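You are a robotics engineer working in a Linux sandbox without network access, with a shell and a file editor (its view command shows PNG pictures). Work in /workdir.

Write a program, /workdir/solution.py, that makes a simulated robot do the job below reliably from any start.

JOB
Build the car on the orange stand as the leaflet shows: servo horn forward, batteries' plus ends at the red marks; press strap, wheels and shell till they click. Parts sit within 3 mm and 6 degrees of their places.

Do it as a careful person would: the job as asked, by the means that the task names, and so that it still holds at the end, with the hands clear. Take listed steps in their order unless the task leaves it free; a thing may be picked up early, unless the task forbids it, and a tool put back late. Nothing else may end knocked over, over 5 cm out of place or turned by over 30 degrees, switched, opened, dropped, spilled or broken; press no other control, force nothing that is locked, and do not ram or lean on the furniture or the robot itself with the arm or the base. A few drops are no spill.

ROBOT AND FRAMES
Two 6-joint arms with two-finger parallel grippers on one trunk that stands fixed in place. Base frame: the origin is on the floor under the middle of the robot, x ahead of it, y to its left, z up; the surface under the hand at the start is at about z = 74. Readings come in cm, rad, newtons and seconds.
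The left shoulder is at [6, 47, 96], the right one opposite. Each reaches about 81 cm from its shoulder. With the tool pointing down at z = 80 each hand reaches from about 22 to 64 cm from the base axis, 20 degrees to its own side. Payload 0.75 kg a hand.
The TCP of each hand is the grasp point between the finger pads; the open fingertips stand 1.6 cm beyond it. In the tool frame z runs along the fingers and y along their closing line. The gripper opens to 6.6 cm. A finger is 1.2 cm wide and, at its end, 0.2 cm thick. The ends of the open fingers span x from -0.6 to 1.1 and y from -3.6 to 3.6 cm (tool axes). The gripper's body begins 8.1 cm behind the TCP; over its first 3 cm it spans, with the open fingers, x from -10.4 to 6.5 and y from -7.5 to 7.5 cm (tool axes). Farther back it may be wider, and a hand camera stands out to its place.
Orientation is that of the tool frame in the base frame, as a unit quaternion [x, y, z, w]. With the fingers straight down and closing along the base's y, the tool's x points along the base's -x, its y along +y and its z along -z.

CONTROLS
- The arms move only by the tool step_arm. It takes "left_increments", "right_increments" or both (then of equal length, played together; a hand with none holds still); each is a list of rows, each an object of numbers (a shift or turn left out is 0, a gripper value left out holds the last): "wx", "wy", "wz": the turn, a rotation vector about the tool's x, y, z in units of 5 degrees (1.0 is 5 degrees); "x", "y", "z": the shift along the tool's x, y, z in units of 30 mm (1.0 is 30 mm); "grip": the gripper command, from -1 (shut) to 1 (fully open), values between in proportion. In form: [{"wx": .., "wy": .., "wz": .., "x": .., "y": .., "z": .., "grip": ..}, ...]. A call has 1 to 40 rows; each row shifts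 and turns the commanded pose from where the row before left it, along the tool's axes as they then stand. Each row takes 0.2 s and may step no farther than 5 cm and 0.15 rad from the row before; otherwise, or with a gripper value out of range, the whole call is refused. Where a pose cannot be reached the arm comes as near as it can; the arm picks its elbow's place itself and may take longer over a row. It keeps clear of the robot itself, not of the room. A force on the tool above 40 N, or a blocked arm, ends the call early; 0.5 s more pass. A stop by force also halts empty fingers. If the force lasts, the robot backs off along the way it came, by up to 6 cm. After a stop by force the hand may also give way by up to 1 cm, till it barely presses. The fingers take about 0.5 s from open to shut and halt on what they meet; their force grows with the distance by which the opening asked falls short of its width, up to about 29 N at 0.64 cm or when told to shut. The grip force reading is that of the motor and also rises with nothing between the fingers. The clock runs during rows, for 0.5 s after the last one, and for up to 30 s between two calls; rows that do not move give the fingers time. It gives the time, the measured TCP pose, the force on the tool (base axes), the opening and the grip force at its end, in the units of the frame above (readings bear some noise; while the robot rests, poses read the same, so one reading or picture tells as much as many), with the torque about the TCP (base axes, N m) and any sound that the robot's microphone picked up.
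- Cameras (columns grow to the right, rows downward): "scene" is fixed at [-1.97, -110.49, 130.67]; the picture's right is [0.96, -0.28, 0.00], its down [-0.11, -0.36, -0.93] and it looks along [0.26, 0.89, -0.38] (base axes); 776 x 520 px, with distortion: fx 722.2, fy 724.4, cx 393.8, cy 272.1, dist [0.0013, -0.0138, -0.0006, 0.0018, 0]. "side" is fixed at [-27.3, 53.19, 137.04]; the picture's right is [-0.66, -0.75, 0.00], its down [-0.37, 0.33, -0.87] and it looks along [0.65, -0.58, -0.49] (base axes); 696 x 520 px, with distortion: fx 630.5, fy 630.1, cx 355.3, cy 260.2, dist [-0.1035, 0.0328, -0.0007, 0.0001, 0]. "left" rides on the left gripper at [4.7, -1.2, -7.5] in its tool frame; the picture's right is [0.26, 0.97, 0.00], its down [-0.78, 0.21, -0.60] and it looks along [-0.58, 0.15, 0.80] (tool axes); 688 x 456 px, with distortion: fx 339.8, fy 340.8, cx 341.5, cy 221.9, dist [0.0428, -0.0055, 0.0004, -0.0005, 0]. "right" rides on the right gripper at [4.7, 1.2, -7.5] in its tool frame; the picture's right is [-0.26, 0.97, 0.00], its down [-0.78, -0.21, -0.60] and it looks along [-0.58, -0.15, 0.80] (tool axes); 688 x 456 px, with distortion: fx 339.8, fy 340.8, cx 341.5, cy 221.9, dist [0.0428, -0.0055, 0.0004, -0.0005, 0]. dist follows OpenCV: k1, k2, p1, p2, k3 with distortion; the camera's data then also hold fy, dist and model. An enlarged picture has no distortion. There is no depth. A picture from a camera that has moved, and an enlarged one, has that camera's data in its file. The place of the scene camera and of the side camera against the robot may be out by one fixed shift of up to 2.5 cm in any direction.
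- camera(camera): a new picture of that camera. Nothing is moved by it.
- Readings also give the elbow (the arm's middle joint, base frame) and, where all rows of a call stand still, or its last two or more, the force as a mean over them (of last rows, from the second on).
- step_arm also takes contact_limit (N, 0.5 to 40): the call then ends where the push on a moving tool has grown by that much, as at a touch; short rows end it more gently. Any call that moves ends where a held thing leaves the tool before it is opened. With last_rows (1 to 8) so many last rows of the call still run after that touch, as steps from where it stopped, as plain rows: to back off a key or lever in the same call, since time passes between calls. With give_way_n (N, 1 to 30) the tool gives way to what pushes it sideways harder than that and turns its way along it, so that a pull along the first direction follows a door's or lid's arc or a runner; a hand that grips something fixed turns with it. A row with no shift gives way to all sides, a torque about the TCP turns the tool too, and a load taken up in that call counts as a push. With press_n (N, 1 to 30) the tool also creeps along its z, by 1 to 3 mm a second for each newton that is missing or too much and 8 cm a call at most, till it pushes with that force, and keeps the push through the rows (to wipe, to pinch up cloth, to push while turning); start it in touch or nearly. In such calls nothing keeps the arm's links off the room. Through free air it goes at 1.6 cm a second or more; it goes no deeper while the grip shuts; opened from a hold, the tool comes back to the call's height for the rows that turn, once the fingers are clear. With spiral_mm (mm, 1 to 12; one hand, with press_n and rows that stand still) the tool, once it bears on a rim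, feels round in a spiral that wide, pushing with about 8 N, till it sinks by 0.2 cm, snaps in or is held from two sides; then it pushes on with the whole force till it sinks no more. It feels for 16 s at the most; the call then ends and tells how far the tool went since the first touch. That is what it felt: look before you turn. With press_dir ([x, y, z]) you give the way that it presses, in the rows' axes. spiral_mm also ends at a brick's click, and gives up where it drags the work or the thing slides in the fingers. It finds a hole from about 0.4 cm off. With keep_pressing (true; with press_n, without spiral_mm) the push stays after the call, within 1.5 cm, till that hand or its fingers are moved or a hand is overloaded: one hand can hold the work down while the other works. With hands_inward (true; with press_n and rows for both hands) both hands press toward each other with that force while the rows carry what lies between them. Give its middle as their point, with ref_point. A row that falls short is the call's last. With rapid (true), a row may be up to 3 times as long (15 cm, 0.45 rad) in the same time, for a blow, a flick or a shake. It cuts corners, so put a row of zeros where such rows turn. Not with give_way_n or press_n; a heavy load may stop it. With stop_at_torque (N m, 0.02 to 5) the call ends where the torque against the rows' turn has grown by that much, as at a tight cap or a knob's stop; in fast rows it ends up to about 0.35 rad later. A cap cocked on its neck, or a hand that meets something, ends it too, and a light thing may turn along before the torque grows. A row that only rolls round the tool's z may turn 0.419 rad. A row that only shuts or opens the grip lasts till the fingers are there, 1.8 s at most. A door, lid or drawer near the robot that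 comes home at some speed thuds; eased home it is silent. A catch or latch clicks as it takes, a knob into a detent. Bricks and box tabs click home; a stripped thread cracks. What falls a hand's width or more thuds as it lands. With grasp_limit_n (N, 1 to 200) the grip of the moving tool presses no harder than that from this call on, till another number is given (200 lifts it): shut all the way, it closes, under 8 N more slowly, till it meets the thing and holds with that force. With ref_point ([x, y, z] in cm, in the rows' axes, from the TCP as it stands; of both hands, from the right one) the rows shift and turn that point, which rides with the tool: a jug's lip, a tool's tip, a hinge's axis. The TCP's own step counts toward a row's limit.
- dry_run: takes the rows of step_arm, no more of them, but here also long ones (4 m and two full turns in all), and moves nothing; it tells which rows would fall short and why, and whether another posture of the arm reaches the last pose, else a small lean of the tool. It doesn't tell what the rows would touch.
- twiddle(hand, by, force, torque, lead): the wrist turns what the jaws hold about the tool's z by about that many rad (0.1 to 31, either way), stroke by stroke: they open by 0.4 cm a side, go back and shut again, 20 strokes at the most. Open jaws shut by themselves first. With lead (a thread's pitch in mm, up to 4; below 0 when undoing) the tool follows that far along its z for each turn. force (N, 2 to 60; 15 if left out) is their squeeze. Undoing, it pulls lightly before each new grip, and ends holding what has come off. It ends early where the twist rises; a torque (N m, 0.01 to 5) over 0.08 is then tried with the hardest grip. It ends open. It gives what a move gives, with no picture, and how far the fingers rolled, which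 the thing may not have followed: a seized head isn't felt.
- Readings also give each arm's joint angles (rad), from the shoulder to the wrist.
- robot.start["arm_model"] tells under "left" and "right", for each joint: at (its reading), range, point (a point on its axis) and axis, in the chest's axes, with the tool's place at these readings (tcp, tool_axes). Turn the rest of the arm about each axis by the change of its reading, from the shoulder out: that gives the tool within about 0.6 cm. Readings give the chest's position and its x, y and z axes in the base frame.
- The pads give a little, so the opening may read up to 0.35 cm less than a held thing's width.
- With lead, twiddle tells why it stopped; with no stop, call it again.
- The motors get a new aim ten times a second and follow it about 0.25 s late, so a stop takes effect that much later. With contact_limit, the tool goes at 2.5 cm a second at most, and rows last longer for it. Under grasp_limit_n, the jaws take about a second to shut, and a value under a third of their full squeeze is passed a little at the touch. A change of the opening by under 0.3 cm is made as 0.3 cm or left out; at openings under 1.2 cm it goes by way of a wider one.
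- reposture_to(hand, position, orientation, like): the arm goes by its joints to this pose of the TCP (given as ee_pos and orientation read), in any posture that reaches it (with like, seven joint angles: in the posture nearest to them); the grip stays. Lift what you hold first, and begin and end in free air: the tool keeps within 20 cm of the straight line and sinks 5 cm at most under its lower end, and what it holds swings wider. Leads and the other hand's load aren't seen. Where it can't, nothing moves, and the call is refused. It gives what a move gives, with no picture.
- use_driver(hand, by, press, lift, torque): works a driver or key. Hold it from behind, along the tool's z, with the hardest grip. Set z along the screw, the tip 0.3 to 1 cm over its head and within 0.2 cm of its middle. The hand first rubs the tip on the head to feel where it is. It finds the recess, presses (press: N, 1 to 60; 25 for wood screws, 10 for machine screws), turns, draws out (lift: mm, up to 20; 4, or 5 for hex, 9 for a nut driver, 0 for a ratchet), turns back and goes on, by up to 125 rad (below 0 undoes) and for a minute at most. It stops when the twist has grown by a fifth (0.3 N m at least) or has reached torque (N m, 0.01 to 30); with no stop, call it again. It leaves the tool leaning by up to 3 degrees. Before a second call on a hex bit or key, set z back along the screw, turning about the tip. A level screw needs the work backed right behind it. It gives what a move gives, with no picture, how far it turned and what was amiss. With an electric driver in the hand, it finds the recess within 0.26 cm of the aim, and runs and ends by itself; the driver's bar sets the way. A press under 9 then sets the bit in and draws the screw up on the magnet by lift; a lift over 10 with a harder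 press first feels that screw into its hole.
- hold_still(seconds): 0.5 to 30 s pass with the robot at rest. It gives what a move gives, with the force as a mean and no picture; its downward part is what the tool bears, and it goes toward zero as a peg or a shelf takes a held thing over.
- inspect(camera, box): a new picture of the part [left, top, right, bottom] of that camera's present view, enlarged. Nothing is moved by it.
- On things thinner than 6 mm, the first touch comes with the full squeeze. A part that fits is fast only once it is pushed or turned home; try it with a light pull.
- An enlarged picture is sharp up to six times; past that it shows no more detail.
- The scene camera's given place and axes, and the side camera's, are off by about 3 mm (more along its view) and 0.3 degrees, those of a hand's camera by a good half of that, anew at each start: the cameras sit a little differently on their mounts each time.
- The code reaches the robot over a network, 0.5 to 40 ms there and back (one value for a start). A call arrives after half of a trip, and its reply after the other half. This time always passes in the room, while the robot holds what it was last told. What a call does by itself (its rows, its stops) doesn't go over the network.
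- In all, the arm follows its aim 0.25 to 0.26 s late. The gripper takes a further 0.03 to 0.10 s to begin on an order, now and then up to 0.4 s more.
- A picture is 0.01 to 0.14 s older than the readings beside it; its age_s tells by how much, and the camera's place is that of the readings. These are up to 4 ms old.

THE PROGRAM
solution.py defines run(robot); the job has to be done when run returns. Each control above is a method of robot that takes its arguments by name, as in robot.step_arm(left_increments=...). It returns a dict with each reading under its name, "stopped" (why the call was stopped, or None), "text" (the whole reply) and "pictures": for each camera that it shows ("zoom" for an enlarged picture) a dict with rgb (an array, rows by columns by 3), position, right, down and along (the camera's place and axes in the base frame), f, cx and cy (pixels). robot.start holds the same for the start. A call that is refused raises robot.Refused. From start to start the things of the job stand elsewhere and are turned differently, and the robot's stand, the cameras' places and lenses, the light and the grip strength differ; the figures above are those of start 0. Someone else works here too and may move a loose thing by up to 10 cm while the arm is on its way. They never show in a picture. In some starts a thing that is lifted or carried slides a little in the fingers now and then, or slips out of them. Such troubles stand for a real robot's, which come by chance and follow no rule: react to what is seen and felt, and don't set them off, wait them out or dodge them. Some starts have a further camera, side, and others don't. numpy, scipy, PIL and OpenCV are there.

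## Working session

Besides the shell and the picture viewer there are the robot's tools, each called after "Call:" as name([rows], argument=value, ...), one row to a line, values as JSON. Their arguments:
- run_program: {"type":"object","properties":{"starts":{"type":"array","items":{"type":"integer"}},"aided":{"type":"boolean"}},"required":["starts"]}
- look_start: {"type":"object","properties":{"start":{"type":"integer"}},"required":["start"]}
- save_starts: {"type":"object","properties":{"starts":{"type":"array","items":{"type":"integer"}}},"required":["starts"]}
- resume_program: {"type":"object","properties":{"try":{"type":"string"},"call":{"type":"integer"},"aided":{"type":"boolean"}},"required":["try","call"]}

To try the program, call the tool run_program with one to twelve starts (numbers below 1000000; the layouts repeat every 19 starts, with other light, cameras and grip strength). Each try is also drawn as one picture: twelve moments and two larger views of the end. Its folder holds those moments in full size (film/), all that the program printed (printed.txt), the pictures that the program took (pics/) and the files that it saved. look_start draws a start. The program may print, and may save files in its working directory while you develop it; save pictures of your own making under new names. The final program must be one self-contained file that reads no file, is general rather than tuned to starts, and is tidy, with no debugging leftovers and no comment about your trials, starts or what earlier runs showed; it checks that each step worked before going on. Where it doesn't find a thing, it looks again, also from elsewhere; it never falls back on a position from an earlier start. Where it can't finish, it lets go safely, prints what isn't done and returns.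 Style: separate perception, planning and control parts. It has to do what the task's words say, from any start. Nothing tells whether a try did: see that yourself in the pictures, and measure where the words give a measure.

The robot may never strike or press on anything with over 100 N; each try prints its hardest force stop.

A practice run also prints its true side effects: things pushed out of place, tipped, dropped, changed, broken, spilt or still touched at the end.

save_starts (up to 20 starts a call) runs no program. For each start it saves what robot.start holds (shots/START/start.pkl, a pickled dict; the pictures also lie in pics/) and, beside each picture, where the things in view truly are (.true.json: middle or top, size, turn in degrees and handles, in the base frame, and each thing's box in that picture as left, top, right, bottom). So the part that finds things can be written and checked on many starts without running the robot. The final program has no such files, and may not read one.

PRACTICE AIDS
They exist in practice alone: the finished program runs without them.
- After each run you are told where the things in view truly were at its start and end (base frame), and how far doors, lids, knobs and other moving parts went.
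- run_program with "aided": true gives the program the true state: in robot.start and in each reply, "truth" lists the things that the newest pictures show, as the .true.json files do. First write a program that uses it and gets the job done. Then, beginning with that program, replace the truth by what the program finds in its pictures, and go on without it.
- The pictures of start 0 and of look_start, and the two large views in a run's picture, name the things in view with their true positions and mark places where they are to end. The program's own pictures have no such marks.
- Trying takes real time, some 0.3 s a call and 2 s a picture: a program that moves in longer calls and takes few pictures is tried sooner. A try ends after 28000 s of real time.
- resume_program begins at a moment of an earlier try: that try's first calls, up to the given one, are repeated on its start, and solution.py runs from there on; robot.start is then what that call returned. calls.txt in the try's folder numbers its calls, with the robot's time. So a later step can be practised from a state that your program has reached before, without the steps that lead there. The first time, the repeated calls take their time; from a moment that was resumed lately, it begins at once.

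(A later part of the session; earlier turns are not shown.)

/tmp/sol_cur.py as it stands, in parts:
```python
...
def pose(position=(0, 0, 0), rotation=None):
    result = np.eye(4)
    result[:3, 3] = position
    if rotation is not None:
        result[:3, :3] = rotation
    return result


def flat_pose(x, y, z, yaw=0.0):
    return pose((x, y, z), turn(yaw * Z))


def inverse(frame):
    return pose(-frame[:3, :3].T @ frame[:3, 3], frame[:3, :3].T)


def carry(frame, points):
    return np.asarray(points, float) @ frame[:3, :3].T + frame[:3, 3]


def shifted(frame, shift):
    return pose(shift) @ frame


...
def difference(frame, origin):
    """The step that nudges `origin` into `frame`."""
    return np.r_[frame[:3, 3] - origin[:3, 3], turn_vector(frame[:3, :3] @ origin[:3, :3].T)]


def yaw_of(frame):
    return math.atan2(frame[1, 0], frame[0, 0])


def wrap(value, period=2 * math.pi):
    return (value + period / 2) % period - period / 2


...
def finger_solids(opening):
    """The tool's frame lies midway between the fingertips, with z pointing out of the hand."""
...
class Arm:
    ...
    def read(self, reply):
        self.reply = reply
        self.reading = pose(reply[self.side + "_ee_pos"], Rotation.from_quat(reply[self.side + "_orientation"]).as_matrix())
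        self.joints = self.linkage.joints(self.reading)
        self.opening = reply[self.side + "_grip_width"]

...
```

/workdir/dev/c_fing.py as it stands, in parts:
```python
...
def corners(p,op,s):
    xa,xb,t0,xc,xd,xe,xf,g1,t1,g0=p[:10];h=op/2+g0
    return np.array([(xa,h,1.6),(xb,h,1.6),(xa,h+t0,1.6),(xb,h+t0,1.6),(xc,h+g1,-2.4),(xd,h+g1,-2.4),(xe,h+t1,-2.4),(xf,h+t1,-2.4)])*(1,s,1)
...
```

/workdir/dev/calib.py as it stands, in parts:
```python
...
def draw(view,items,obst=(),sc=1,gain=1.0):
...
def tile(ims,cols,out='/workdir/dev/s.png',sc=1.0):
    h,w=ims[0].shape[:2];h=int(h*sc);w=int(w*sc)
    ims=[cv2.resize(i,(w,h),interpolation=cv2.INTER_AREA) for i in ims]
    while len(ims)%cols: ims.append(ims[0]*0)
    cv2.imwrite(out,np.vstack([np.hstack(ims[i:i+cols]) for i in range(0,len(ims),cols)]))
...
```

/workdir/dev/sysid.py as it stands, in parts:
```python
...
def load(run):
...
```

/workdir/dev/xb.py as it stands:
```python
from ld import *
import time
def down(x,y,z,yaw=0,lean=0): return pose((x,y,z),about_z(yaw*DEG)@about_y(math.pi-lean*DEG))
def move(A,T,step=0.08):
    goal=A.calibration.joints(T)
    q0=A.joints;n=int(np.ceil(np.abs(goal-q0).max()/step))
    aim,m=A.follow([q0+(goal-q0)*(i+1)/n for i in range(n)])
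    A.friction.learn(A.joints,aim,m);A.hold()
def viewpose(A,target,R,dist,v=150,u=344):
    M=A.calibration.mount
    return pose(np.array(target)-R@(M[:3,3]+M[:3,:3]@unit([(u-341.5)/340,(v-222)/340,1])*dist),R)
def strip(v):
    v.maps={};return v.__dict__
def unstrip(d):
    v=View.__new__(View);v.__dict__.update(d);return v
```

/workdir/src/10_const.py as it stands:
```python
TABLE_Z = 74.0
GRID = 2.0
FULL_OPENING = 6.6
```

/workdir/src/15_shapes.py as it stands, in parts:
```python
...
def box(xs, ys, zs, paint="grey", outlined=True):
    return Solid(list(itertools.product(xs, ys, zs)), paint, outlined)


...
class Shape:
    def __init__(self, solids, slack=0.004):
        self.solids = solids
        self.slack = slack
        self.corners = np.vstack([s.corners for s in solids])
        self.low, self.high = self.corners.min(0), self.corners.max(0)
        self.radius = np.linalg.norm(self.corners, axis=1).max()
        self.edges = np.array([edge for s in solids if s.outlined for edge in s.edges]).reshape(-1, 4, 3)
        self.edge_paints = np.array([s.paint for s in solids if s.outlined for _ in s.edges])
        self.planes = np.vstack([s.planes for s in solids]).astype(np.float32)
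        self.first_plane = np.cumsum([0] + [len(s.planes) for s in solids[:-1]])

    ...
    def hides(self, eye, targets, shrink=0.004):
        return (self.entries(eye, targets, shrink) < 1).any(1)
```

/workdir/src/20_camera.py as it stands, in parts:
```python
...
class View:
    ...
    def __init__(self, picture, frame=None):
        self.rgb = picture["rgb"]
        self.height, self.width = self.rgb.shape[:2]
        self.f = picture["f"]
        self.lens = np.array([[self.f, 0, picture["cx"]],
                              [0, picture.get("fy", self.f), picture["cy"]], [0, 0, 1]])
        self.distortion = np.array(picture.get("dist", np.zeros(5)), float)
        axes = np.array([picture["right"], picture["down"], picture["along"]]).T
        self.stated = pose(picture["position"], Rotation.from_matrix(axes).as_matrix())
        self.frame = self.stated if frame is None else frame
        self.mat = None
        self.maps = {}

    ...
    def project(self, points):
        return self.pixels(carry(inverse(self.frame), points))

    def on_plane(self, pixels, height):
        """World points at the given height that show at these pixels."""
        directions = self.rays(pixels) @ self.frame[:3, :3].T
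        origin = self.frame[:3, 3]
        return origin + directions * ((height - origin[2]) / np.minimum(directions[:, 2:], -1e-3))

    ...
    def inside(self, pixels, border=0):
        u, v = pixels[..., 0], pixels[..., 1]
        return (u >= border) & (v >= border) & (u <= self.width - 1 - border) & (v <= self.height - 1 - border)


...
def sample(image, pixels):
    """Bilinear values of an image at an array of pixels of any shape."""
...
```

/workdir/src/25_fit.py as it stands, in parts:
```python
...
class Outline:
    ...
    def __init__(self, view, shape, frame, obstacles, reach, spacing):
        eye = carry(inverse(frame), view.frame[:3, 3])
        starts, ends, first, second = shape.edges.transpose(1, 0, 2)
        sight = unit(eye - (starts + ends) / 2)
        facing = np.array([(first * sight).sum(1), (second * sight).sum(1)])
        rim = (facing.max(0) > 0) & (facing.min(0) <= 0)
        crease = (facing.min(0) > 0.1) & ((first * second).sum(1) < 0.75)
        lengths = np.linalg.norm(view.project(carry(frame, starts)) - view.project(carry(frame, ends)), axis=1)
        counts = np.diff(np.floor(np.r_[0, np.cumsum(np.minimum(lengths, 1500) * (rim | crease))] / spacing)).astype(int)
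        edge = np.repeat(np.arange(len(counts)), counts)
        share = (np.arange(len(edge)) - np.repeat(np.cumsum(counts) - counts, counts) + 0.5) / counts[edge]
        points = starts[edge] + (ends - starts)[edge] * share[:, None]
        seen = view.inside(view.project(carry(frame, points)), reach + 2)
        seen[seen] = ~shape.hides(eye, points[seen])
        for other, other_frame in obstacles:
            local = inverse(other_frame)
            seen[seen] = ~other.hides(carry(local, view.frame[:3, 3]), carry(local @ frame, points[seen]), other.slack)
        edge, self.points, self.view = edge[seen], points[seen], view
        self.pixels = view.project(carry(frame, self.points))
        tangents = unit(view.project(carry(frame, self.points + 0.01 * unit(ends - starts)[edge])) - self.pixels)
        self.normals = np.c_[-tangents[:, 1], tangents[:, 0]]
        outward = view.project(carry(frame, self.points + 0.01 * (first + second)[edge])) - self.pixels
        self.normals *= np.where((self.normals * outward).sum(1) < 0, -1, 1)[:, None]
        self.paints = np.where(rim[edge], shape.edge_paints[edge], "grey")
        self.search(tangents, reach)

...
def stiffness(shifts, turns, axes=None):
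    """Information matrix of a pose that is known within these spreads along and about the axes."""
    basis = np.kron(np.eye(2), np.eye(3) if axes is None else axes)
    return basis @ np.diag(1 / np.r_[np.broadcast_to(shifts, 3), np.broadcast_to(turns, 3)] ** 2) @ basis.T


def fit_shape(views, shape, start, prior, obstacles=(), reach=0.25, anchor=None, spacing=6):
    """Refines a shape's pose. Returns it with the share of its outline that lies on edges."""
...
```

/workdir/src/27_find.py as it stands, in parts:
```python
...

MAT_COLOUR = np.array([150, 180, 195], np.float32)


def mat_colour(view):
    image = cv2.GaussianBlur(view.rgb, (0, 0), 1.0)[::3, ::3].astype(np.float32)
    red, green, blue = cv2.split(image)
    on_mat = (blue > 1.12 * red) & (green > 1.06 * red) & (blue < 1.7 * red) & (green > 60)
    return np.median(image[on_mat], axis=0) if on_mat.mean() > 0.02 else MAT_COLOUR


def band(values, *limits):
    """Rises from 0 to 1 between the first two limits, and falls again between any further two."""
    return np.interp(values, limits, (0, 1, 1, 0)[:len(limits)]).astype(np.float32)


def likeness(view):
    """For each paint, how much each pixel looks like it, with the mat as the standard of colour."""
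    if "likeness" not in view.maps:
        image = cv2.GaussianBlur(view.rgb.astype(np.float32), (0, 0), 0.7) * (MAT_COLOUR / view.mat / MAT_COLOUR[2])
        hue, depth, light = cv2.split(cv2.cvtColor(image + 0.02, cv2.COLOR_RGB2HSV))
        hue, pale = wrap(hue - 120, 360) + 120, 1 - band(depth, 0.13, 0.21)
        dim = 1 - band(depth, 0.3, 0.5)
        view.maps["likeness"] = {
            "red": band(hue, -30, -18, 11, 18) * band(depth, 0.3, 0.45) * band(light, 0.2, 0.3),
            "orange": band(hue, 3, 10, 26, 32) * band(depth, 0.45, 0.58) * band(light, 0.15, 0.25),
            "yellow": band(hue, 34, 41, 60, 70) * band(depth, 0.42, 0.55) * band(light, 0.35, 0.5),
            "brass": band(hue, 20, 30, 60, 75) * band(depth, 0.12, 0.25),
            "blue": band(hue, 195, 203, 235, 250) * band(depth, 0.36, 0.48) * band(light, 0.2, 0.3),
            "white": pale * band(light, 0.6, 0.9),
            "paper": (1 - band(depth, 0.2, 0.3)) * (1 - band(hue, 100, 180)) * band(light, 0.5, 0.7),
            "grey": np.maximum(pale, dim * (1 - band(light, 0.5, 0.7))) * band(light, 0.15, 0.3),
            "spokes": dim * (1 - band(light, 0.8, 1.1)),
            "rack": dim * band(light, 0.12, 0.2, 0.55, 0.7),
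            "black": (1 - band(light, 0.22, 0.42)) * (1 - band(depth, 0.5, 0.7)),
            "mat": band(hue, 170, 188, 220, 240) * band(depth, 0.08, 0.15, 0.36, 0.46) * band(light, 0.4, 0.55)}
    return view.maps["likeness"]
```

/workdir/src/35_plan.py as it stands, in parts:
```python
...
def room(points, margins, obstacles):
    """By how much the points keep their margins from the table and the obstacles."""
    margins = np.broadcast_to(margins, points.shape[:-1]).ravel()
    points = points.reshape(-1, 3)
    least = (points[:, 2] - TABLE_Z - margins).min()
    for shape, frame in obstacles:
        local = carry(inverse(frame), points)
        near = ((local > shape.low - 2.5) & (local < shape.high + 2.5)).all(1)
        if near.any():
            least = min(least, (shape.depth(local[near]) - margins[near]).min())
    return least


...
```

View /workdir/dev/s.png

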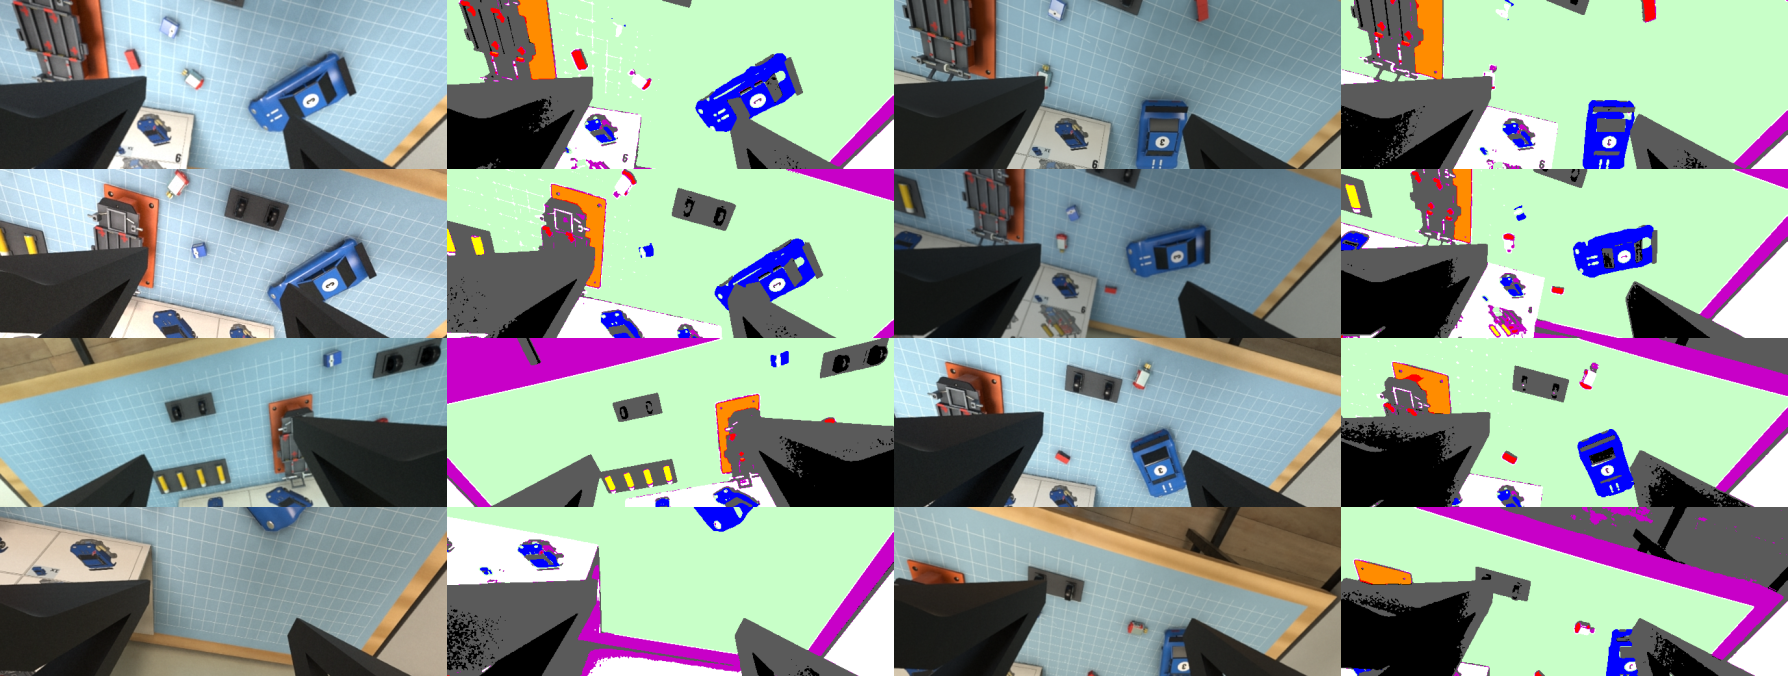

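```bash
cd /workdir; python - <<'E'
s=open('src/27_find.py').read()
i=s.index('def likeness')
s=s[:i]+'''def likeness(rgb, mat):
    """For each paint, how much each pixel looks like it, with the mat as the standard of colour."""
    image = rgb.astype(np.float32) * (MAT_COLOUR / mat / MAT_COLOUR[2]) + 0.02
    hue, depth, light = cv2.split(cv2.cvtColor(image, cv2.COLOR_RGB2HSV))
    hue, blueness = wrap(hue - 120, 360) + 120, band(1 - image[..., 1] / image[..., 2], 0.125, 0.175)
    pale, dim = 1 - band(depth, 0.13, 0.21), 1 - band(depth, 0.3, 0.5)
    return {
        "red": band(hue, -30, -18, 11, 18) * band(depth, 0.3, 0.45) * band(light, 0.2, 0.3),
        "orange": band(hue, 3, 10, 26, 32) * band(depth, 0.45, 0.58) * band(light, 0.15, 0.25),
        "yellow": band(hue, 34, 41, 60, 70) * band(depth, 0.42, 0.55) * band(light, 0.35, 0.5),
        "brass": band(hue, 20, 30, 60, 75) * band(depth, 0.12, 0.25),
        "blue": band(hue, 195, 203, 235, 250) * blueness * band(depth, 0.2, 0.28) * band(light, 0.22, 0.32),
        "white": pale * band(light, 0.6, 0.9),
        "paper": (1 - band(depth, 0.2, 0.3)) * (1 - band(hue, 100, 180)) * band(light, 0.5, 0.7),
        "grey": np.maximum(pale, dim * (1 - band(light, 0.5, 0.7))) * band(light, 0.15, 0.3),
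        "spokes": dim * (1 - band(light, 0.8, 1.1)),
        "rack": dim * (1 - band(light, 0.52, 0.68)),
        "black": (1 - band(light, 0.28, 0.5)) * (1 - band(depth, 0.5, 0.7)),
        "mat": band(hue, 165, 185, 225, 240) * band(depth, 0.08, 0.15, 0.4, 0.5) * band(light, 0.4, 0.55) * (1 - blueness)}


def colours(view):
    if "colours" not in view.maps:
        view.maps["colours"] = likeness(cv2.GaussianBlur(view.rgb, (0, 0), 0.7), view.mat)
    return view.maps["colours"]


def hidden(view, points, obstacles):
    covered = np.zeros(len(points), bool)
    for shape, frame in obstacles:
        local = inverse(frame)
        eye, targets = carry(local, view.frame[:3, 3]), carry(local, points)
        near = np.nonzero(shape.bounds.hides(eye, targets, -0.2) & ~covered)[0]
        covered[near] = shape.hides(eye, targets[near], shape.slack)
    return covered


def blobs(view, paint, height, areas, obstacles):
    """Middles of the unhidden patches of a paint whose area at that height is within the range, largest first."""
    rows, columns = np.nonzero(colours(view)[paint][::2, ::2] > 0.5)
    if not len(rows):
        return []
    points = view.on_plane(2.0 * np.c_[columns, rows], height)
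    usable = (points[:, :2] > REACHABLE[0]).all(1) & (points[:, :2] < REACHABLE[1]).all(1)
    usable[usable] = ~hidden(view, points[usable], obstacles)
    rows, columns, points = rows[usable], columns[usable], points[usable]
    marks = np.zeros((view.height // 2 + 1, view.width // 2 + 1), np.uint8)
    marks[rows, columns] = 1
    labels = cv2.connectedComponents(cv2.dilate(marks, np.ones((3, 3), np.uint8)))[1][rows, columns]
    sizes = (2 * carry(inverse(view.frame), points)[:, 2] / view.f) ** 2
    found = [(sizes[labels == label].sum(), points[labels == label].mean(0)) for label in np.unique(labels)]
    return [middle for area, middle in sorted(found, key=lambda pair: -pair[0]) if areas[0] < area < areas[1]]


class Patch:
    """The part of a view round a place, against which paintings of a shape are matched."""
    RADIUS = 26

    def __init__(self, view, shape, middle, slide, obstacles):
        self.view, self.shape = view, shape
        depth = carry(inverse(view.frame), middle)[2]
        slant = np.linalg.norm(middle - view.frame[:3, 3]) / depth
        self.scale = self.RADIUS * depth / (shape.radius * view.f * slant)
        self.slide = int(slide * self.RADIUS / shape.radius) + 1
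        self.size = 2 * (self.RADIUS + 4)
        span = self.size + 2 * self.slide
        self.corner = view.project(middle) - span / 2 / self.scale
        pixels = self.corner + np.stack(np.meshgrid(np.arange(span), np.arange(span)), -1) / self.scale
        flat = pixels.reshape(-1, 2)
        self.seen = (view.inside(flat) & ~hidden(view, view.on_plane(flat, middle[2]), obstacles)).reshape(span, span)
        smooth = cv2.GaussianBlur(view.rgb, (0, 0), max(0.5, 0.4 / self.scale))
        self.likeness = likeness(sample(smooth, pixels), view.mat)
        self.evidence = {paint: ((self.likeness[paint] - 0.3 - 0.5 * self.likeness["mat"]) / 0.7 * self.seen).astype(np.float32)
                         for paint in shape.paints}

    def painting(self, frame):
        """For each pixel the number of the paint that the shape shows there, or -1."""
        canvas = np.full((self.size, self.size), -1, np.int16)
        world = carry(frame, self.shape.corners)
        pixels = np.round(((self.view.project(world) - self.corner) * self.scale - self.slide) * 16).astype(np.int32)
        middles = carry(frame, self.shape.middles)
        for k in np.argsort(middles[:, 2] - 0.1 * np.linalg.norm(middles - self.view.frame[:3, 3], axis=1)):
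            outline = cv2.convexHull(pixels[self.shape.first_corner[k]:self.shape.first_corner[k + 1]])
            cv2.fillConvexPoly(canvas, outline, self.shape.paints.index(self.shape.solids[k].paint), shift=4)
        return canvas

    def match(self, frame):
        """The pose slid sideways to where the colours agree best, and the evidence for it."""
        canvas = self.painting(frame)
        scores = sum(cv2.matchTemplate(self.evidence[paint], (canvas == k).astype(np.float32), cv2.TM_CCORR)
                     for k, paint in enumerate(self.shape.paints))
        _, score, _, place = cv2.minMaxLoc(scores)
        middle = carry(frame, self.shape.middle)
        pixel = self.view.project(middle) + (np.array(place) - self.slide) / self.scale
        return shifted(frame, self.view.on_plane(pixel, middle[2])[0] - middle), score

    def agreement(self, frame):
        """How well the visible part of the shape has its colours (1 at best), and how much of it is visible."""
        canvas, inner = self.painting(frame), np.s_[self.slide:-self.slide, self.slide:-self.slide]
        visible = np.count_nonzero(self.seen[inner] & (canvas >= 0))
        score = sum(self.evidence[paint][inner][canvas == k].sum() for k, paint in enumerate(self.shape.paints))
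        return score / max(visible, 1), visible / max(np.count_nonzero(canvas >= 0), 1)


class Sighting:
    """A fitted pose with the share of its outline on edges, the agreement of its colours, and the share in view."""

    def __init__(self, views, shape, start, prior, obstacles, reach):
        self.frame, self.edges = fit_shape(views, shape, start, prior, obstacles, reach)
        patch = Patch(views[-1], shape, carry(self.frame, shape.middle), 0, obstacles)
        self.colours, self.visible = patch.agreement(self.frame)
        self.merit = self.edges + self.colours


ON_TABLE = stiffness((1, 1, 0.01), (0.2 * DEG, 0.2 * DEG, 20 * DEG))


def recognise(views, shape, spot, rests, obstacles, prior=ON_TABLE, finalists=3):
    """The best sighting of a shape that lies near a spot in one of these ways, turned anyhow."""
    frames = [flat_pose(*spot, yaw) @ rest for rest in rests for yaw in np.arange(0, 360, 12) * DEG]
    frames = [shifted(frame, (spot - carry(frame, shape.middle)) * (1, 1, 0)) for frame in frames]
    middle = np.mean([carry(frame, shape.middle) for frame in frames], axis=0)
    patch = Patch(views[-1], shape, middle, 0.3 + 0.6 * shape.radius, obstacles)
    chosen = []
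    for frame, _ in sorted(map(patch.match, frames), key=lambda pair: -pair[1]):
        if len(chosen) < finalists and all(np.linalg.norm(difference(frame, other)[3:]) > 30 * DEG for other in chosen):
            chosen.append(frame)
    return max((Sighting(views, shape, frame, prior, obstacles, 0.2 + 0.08 * shape.radius) for frame in chosen),
               key=lambda sighting: sighting.merit)


'''
open('src/27_find.py','w').write(s)
s=open('src/15_shapes.py').read()
s=s.replace('''    def __init__(self, solids, slack=0.004):
''','''    def __init__(self, solids, slack=0.004):
''').replace('''        self.radius = np.linalg.norm(self.corners, axis=1).max()
''','''        self.first_corner = np.cumsum([0] + [len(s.corners) for s in solids])
        self.middle, self.middles = (self.low + self.high) / 2, np.array([s.corners.mean(0) for s in solids])
        self.radius = np.linalg.norm(self.corners - self.middle, axis=1).max()
        self.paints = sorted({s.paint for s in solids})
        self.bounds = self if len(solids) == 1 else Shape([box(*zip(self.low, self.high))])
''')
open('src/15_shapes.py','w').write(s)
s=open('src/25_fit.py').read()
s=s.replace('''        for other, other_frame in obstacles:
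            local = inverse(other_frame)
            seen[seen] = ~other.hides(carry(local, view.frame[:3, 3]), carry(local @ frame, points[seen]), other.slack)
''','''        seen[seen] = ~hidden(view, carry(frame, points[seen]), obstacles)
''')
open('src/25_fit.py','w').write(s)
s=open('src/27_find.py').read()
s=s.replace('    for shape, frame in obstacles:\n        local = inverse(frame)\n        eye','    for shape, frame in [*view.hand, *obstacles]:\n        local = inverse(frame)\n        eye')
open('src/27_find.py','w').write(s)
s=open('src/20_camera.py').read()
s=s.replace('        self.mat = None\n','        self.mat, self.hand = MAT_COLOUR, []\n')
open('src/20_camera.py','w').write(s)
s=open('src/27_find.py').read()
s=s.replace('MAT_COLOUR = np.array([150, 180, 195], np.float32)\n\n\n','')
open('src/27_find.py','w').write(s)
open('src/10_const.py','w').write('''TABLE_Z = 74.0
GRID = 2.0
MAT_COLOUR = np.array([150, 180, 195], np.float32)
REACHABLE = np.array([(18, -55), (72, 55)])
FULL_OPENING = 6.6


''')
E
cat > dev/o6.py <<'E'
from calib import *
from xb import unstrip
import time
ims=[]
for st in (1,2,7,9,14,25):
    O,rv,lv,rm,lm=pickle.load(open(f'../runs/014_start{st}/over.pkl','rb'))
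    for idx in (0,1,4,10):
        side,j,vv=O[idx];v=unstrip(vv[0]);v.mat=mat_colour(v)
        M=inverse(FINGERTIPS)@(rm if side=='right' else lm)
        v.hand=[(Shape(finger_solids(6.59),-0.25),v.frame@inverse(M))]
        t=time.time();items=[];txt=[]
        for b in blobs(v,'orange',74.5,(3,200),[])[:1]:
            s=recognise([v],STAND,b*(1,1,0)+74*Z,[pose(5.25*Z)],[]);items.append((STAND,s.frame));txt.append('stand %s %.0f e%.2f c%.2f v%.2f'%(s.frame[:2,3],yaw_of(s.frame)/DEG,s.edges,s.colours,s.visible))
        ob=[it for it in items]
        if items: ob.append((LEAFLET,items[0][1]@pose((10.45,0,-5.25))))
        for name,sh,paint,h,ar,rests in [('wr',WHEEL_RACK,'rack',74.4,(10,60),[np.eye(4)]),('br',BATTERY_RACK,'rack',74.4,(40,130),[np.eye(4)]),
              ('mot',MOTOR,'red',75,(.2,5),MOTORS.rests[:1]),('str',STRAP,'red',75,(.5,7),STRAPS.rests[:1]),('ser',SERVO,'blue',75,(.5,9),SERVOS.rests[:1]),('she',SHELL,'blue',76,(15,150),SHELLS.rests)]:
            for b in blobs(v,paint,h,ar,ob):
                s=recognise([v],sh,b*(1,1,0)+74*Z,rests,ob)
                if s.merit>0.9: items.append((sh,s.frame))
                txt.append('%s %s %.0f e%.2f c%.2f v%.2f'%(name,np.round(s.frame[:2,3]),yaw_of(s.frame)/DEG,s.edges,s.colours,s.visible))
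        print(st,idx,round(time.time()-t,1),' | '.join(txt))
        if idx<2:ims.append(draw(v,items))
tile(ims,3,sc=0.8)
E
cd dev; python o6.py
```

```text
1 0 1.0 stand [ 54.61 -14.97] 180 e0.50 c0.52 v0.97 | wr [ 57. -33.] -177 e0.38 c0.57 v0.99 | wr [ 44. -32.] -179 e0.20 c0.88 v0.38 | mot [ 50. -13.] -98 e0.60 c0.71 v0.44 | mot [ 47. -14.] -0 e0.34 c-0.15 v0.90 | mot [ 51. -17.] 144 e0.65 c0.33 v0.57 | str [ 47. -15.] 101 e0.46 c0.07 v0.99 | str [ 47. -15.] 101 e0.46 c0.06 v0.99 | str [ 53. -17.] 0 e0.00 c0.07 v0.41 | she [ 65. -16.] 166 e0.27 c0.14 v0.49 | she [ 72. -38.] -14 e0.17 c-0.08 v1.00
1 1 0.6 wr [30. 32.] -167 e0.03 c0.30 v0.97 | wr [46.  2.] -180 e0.34 c0.65 v0.64 | br [32. 29.] 11 e0.17 c0.33 v0.98 | mot [64. 12.] 50 e0.59 c-0.11 v1.00 | mot [50. 16.] 97 e0.59 c0.57 v1.00 | mot [50. 16.] 97 e0.59 c0.57 v1.00 | str [64. 12.] 137 e0.95 c0.64 v1.00 | str [50. 16.] 16 e0.70 c0.01 v1.00 | ser [72. -5.] 108 e0.00 c0.72 v0.45 | she [55. 27.] -164 e0.95 c0.46 v0.44
1 4 0.9 stand [ 53.52 -15.01] -0 e0.73 c0.69 v1.00 | wr [ 44. -32.] 0 e0.50 c0.81 v0.72 | wr [47.  4.] 93 e0.21 c1.00 v0.25 | wr [ 30. -31.] -95 e0.07 c0.32 v0.73 | mot [ 47. -14.] -17 e0.36 c-0.21 v0.54 | mot [ 50. -17.] 48 e0.00 c0.24 v0.06 | mot [ 52. -14.] 24 e0.00 c0.48 v0.13 | mot [ 50. -13.] -21 e0.35 c-0.23 v0.68 | ser [49. -1.] -132 e0.00 c0.82 v0.27
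1 10 0.6 wr [46.  2.] -180 e0.29 c0.81 v0.61 | br [32. 28.] -180 e0.38 c0.38 v0.96 | mot [64. 12.] 54 e0.57 c-0.09 v1.00 | mot [50. 16.] 99 e0.61 c0.55 v1.00 | mot [50. 16.] 98 e0.61 c0.56 v1.00 | str [64. 12.] 135 e0.95 c0.66 v1.00 | str [50. 16.] 17 e0.71 c0.02 v1.00 | ser [72. -6.] 96 e0.45 c0.74 v0.65 | she [53. 27.] 11 e0.44 c0.30 v0.23
2 0 1.1 stand [49.69 -4.97] -0 e0.68 c0.65 v0.82 | wr [ 53. -25.] -0 e0.42 c0.51 v1.00 | wr [ 40. -22.] 0 e0.33 c0.76 v1.00 | wr [ 26. -33.] 83 e0.10 c0.49 v0.68 | br [ 54. -26.] 180 e0.45 c0.40 v0.81 | mot [44. -5.] 10 e0.22 c0.19 v0.33 | mot [47. -7.] 57 e0.63 c0.15 v0.41 | mot [51. -7.] 72 e0.70 c0.12 v0.33 | mot [46. -6.] 76 e0.66 c0.26 v0.32 | str [42. -5.] -179 e0.48 c0.09 v1.00 | str [49. -8.] -90 e0.68 c0.09 v0.89 | ser [44.  4.] 174 e0.28 c0.89 v0.76
2 1 0.6 wr [40. 12.] -0 e0.28 c0.73 v1.00 | wr [27. 53.] 91 e0.35 c0.65 v0.55 | wr [26. 32.] 80 e0.08 c0.68 v0.43 | mot [54. 21.] -15 e0.53 c-0.20 v1.00 | mot [58. 26.] -115 e0.72 c0.33 v1.00 | str [54. 21.] 75 e0.91 c0.64 v1.00 | ser [53. 13.] 96 e0.98 c0.61 v1.00 | ser [72.  3.] -13 e0.51 c0.09 v1.00 | ser [56.  6.] -96 e0.00 c0.83 v0.13
2 4 1.2 stand [51.44 -4.64] -176 e0.51 c0.37 v1.00 | wr [ 53. -22.] -0 e0.43 c0.54 v0.74 | wr [69. -1.] -52 e0.34 c0.20 v1.00 | mot [46. -4.] -178 e0.29 c0.56 v0.68 | mot [43. -4.] -4 e0.33 c-0.03 v1.00 | mot [47. -7.] 99 e0.66 c0.39 v0.72 | mot [46. -3.] -87 e0.79 c0.58 v0.88 | mot [46. -7.] 85 e0.54 c0.69 v0.71 | str [43. -5.] 1 e0.32 c0.11 v1.00 | str [43. -4.] 0 e0.32 c0.12 v1.00 | she [59.  0.] 103 e0.39 c0.28 v0.31 | she [ 69. -22.] -11 e0.19 c-0.08 v1.00
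2 10 0.6 stand [45.8  -8.68] 91 e0.83 c0.61 v0.07 | wr [67. -4.] -177 e0.37 c0.24 v0.68 | mot [45. -5.] -8 e0.44 c0.56 v0.36 | str [43. -5.] 178 e0.42 c0.41 v0.73 | she [50.  3.] -2 e0.95 c0.58 v0.34 | she [64. -7.] -149 e0.49 c0.57 v0.25
7 0 0.8 stand [37.22  0.99] -0 e0.89 c0.58 v0.70 | wr [ 41. -19.] 0 e0.40 c0.56 v1.00 | wr [ 28. -16.] 0 e0.26 c0.85 v1.00 | wr [ 64. -27.] 179 e0.32 c0.10 v0.75 | br [ 42. -20.] 0 e0.38 c0.45 v0.84 | mot [32.  1.] 0 e0.28 c0.18 v0.27 | mot [37. -1.] 88 e0.60 c0.08 v0.26 | mot [33. -0.] 77 e0.69 c0.12 v0.30 | str [30.  1.] -180 e0.84 c0.07 v0.80 | ser [28.  6.] -131 e0.99 c0.75 v0.76
7 1 0.5 stand [39.18  1.02] -1 e0.82 c0.70 v0.37 | wr [66. 30.] 0 e0.35 c-0.02 v1.00 | mot [37. 12.] -119 e0.51 c-0.24 v1.00 | mot [41.  2.] -168 e0.00 c0.17 v0.05 | str [37. 12.] -37 e0.96 c0.51 v1.00 | she [53. 34.] -101 e0.92 c0.58 v0.65
7 4 0.4 stand [37.17  0.98] 0 e0.90 c0.68 v0.44 | br [ 42. -19.] 180 e0.37 c0.38 v0.95 | mot [39. -1.] 70 e0.51 c0.09 v0.16 | str [40. -1.] 92 e0.40 c0.10 v0.60
7 10 0.5 stand [39.16  1.02] -0 e0.84 c0.64 v0.61 | wr [30. 18.] -180 e0.12 c0.51 v0.34 | mot [37. 12.] -128 e0.42 c-0.30 v1.00 | mot [36.  3.] -93 e0.43 c-0.03 v0.39 | str [37. 12.] 142 e0.99 c0.80 v1.00 | str [37.  3.] -0 e0.35 c0.06 v0.51
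9 0 0.5 stand [37.18  0.99] 0 e0.82 c0.71 v0.55 | wr [ 41. -18.] -0 e0.34 c0.56 v1.00 | wr [ 28. -16.] 1 e0.05 c0.80 v0.40 | br [ 42. -20.] -180 e0.42 c0.36 v0.82 | mot [36. -1.] 81 e0.49 c0.06 v0.35 | str [35. -1.] 0 e0.50 c0.10 v0.66
9 1 1.0 stand [39.17  0.97] -1 e0.78 c0.74 v0.40 | wr [30. 18.] 0 e0.00 c0.90 v0.40 | mot [53. 22.] -34 e0.43 c0.06 v0.63 | mot [42.  2.] -70 e0.57 c0.30 v0.18 | mot [44. 12.] 13 e0.74 c0.56 v1.00 | mot [35.  3.] -117 e0.35 c-0.15 v0.47 | str [51. 23.] 9 e0.88 c0.72 v1.00 | str [42.  3.] 38 e0.28 c0.16 v0.79 | str [44. 12.] -86 e0.69 c-0.03 v1.00 | str [35.  4.] -98 e0.61 c0.10 v0.75 | ser [38. 13.] 39 e0.84 c0.77 v1.00 | she [40. 31.] 120 e0.89 c0.64 v1.00
9 4 0.5 stand [37.16  0.98] 0 e0.83 c0.67 v0.44 | br [ 42. -20.] 180 e0.39 c0.40 v0.92 | mot [39. -1.] 73 e0.30 c0.14 v0.32 | mot [44. -1.] 69 e0.42 c-0.18 v0.60 | str [39. -2.] -81 e0.65 c0.25 v0.81
9 10 0.9 stand [39.17  1.02] -0 e0.82 c0.65 v0.62 | wr [30. 18.] 0 e0.00 c0.90 v0.34 | wr [43. 35.] 134 e0.31 c0.59 v0.50 | mot [38.  3.] -90 e0.45 c0.08 v0.26 | mot [44. 12.] 9 e0.71 c0.57 v1.00 | mot [52. 24.] 60 e0.00 c0.79 v0.07 | mot [43.  3.] -53 e0.36 c-0.07 v0.49 | str [37.  4.] 89 e0.59 c0.11 v0.98 | str [44. 12.] 92 e0.57 c-0.00 v1.00 | ser [38. 13.] 36 e0.89 c0.87 v1.00 | she [41. 32.] 122 e0.54 c0.69 v0.70
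14 0 0.9 stand [49.75 -6.27] 2 e0.72 c0.63 v0.52 | wr [ 55. -26.] -4 e0.26 c0.62 v1.00 | wr [ 28. -54.] 167 e0.04 c0.46 v0.94 | wr [ 28. -40.] -93 e0.08 c0.57 v0.99 | wr [ 41. -24.] -178 e0.30 c0.70 v1.00 | br [ 28. -22.] 2 e0.59 c0.40 v0.53 | br [ 56. -27.] -176 e0.42 c0.36 v1.00 | br [ 29. -48.] -178 e0.30 c0.30 v1.00 | mot [51. -8.] 48 e0.00 c0.13 v0.35 | mot [44. -7.] 11 e0.17 c0.20 v0.34 | mot [35. -2.] 21 e0.63 c0.53 v1.00 | str [50. -9.] 93 e0.57 c0.14 v1.00 | str [43. -7.] -178 e0.75 c0.15 v0.87 | str [33. -3.] 108 e0.00 c0.36 v0.48
14 1 0.8 wr [38. 12.] 1 e0.26 c0.74 v1.00 | wr [72. 26.] -11 e0.23 c-0.17 v1.00 | wr [61.  8.] 108 e0.32 c0.04 v1.00 | mot [48.  8.] -131 e0.66 c-0.17 v1.00 | mot [33. -0.] 26 e0.82 c0.63 v1.00 | mot [33. -0.] 26 e0.85 c0.63 v1.00 | str [48.  8.] -48 e1.00 c0.68 v1.00 | str [33.  0.] 124 e0.58 c0.01 v1.00 | ser [44. 19.] -96 e0.96 c0.67 v1.00 | ser [68.  2.] 170 e0.60 c0.11 v1.00 | ser [64. -3.] -60 e0.00 c0.32 v0.10 | ser [68.  6.] -0 e0.45 c-0.26 v1.00 | she [55. 30.] -83 e0.97 c0.53 v0.95
14 4 1.0 stand [51.33 -4.76] -177 e0.45 c0.36 v1.00 | wr [ 53. -22.] -0 e0.37 c0.52 v0.73 | wr [63. -5.] -94 e0.15 c0.38 v0.43 | mot [46. -4.] -175 e0.39 c0.61 v0.66 | mot [48. -7.] 80 e0.66 c0.44 v0.49 | mot [46. -7.] -136 e0.43 c0.17 v0.88 | str [43. -5.] -179 e0.34 c0.13 v1.00 | str [48. -7.] 0 e0.00 c0.19 v0.40 | she [61. -4.] -178 e0.39 c0.17 v0.42 | she [ 63. -27.] -129 e0.09 c-0.01 v0.60
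14 10 0.5 stand [45.79 -8.67] 91 e0.92 c0.61 v0.09 | mot [44. -6.] -0 e0.43 c0.42 v0.30 | str [43. -5.] -10 e0.53 c0.35 v0.62 | ser [66. -4.] 21 e0.74 c0.82 v0.63 | ser [71.  3.] -153 e0.64 c0.24 v0.75
25 0 0.3 stand [ 39.63 -14.86] -6 e0.85 c0.84 v0.05 | br [ 44. -36.] 180 e0.31 c0.31 v0.98 | mot [ 47. -23.] 18 e0.35 c0.19 v0.73 | str [ 45. -23.] 27 e0.96 c0.78 v1.00
25 1 0.9 stand [ 39.11 -14.99] -1 e0.84 c0.80 v0.22 | wr [35. 18.] 49 e0.33 c0.01 v1.00 | wr [37. 17.] -133 e0.36 c0.15 v1.00 | mot [69. 16.] -156 e0.50 c0.55 v1.00 | mot [ 44. -12.] 6 e0.41 c-0.29 v0.91 | mot [ 41. -15.] -168 e0.00 c0.19 v0.03 | str [67. 14.] -38 e0.51 c0.18 v1.00 | ser [54.  9.] -36 e0.65 c0.64 v1.00 | ser [37. -5.] 117 e0.93 c0.33 v1.00 | ser [61.  6.] 24 e0.00 c-0.03 v0.03 | she [38. 15.] 143 e0.85 c0.70 v1.00
25 4 1.5 stand [ 40.48 -15.61] -177 e0.42 c0.37 v0.99 | wr [ 46. -33.] 84 e0.27 c0.81 v0.41 | wr [65. -1.] 138 e0.41 c0.07 v1.00 | wr [ 30. -32.] -1 e0.16 c0.77 v0.28 | mot [ 36. -14.] 142 e0.47 c0.38 v0.72 | mot [ 67. -22.] -168 e0.54 c0.66 v1.00 | mot [73.  2.] 165 e0.43 c0.66 v1.00 | mot [ 34. -15.] 121 e0.34 c0.61 v0.70 | mot [ 40. -13.] -93 e0.48 c0.52 v0.74 | mot [68. -5.] 158 e0.52 c0.47 v1.00 | mot [ 67. -31.] 73 e0.31 c0.82 v0.82 | mot [ 72. -17.] -167 e0.64 c0.73 v1.00 | str [ 34. -12.] 85 e0.61 c0.10 v1.00 | str [ 68. -22.] 14 e0.76 c-0.10 v1.00 | str [71.  1.] 10 e0.59 c-0.11 v1.00 | str [ 33. -14.] -179 e0.37 c-0.14 v1.00 | ser [39. 11.] 144 e0.00 c0.93 v0.44 | ser [37. -5.] 118 e0.93 c0.74 v1.00 | ser [63. -5.] 28 e0.78 c-0.02 v1.00 | she [52. -2.] 98 e0.23 c0.02 v0.61
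25 10 0.6 wr [37. 16.] 46 e0.14 c0.19 v1.00 | mot [70. 12.] 49 e0.64 c0.55 v1.00 | mot [66.  4.] -106 e0.35 c0.64 v1.00 | str [69. 10.] 131 e0.44 c0.29 v1.00 | ser [37. -5.] 118 e0.96 c0.86 v0.89 | ser [62.  5.] 19 e0.71 c-0.07 v1.00 | ser [59.  1.] 164 e0.51 c0.13 v1.00 | she [38. 15.] 143 e0.84 c0.72 v0.96
```

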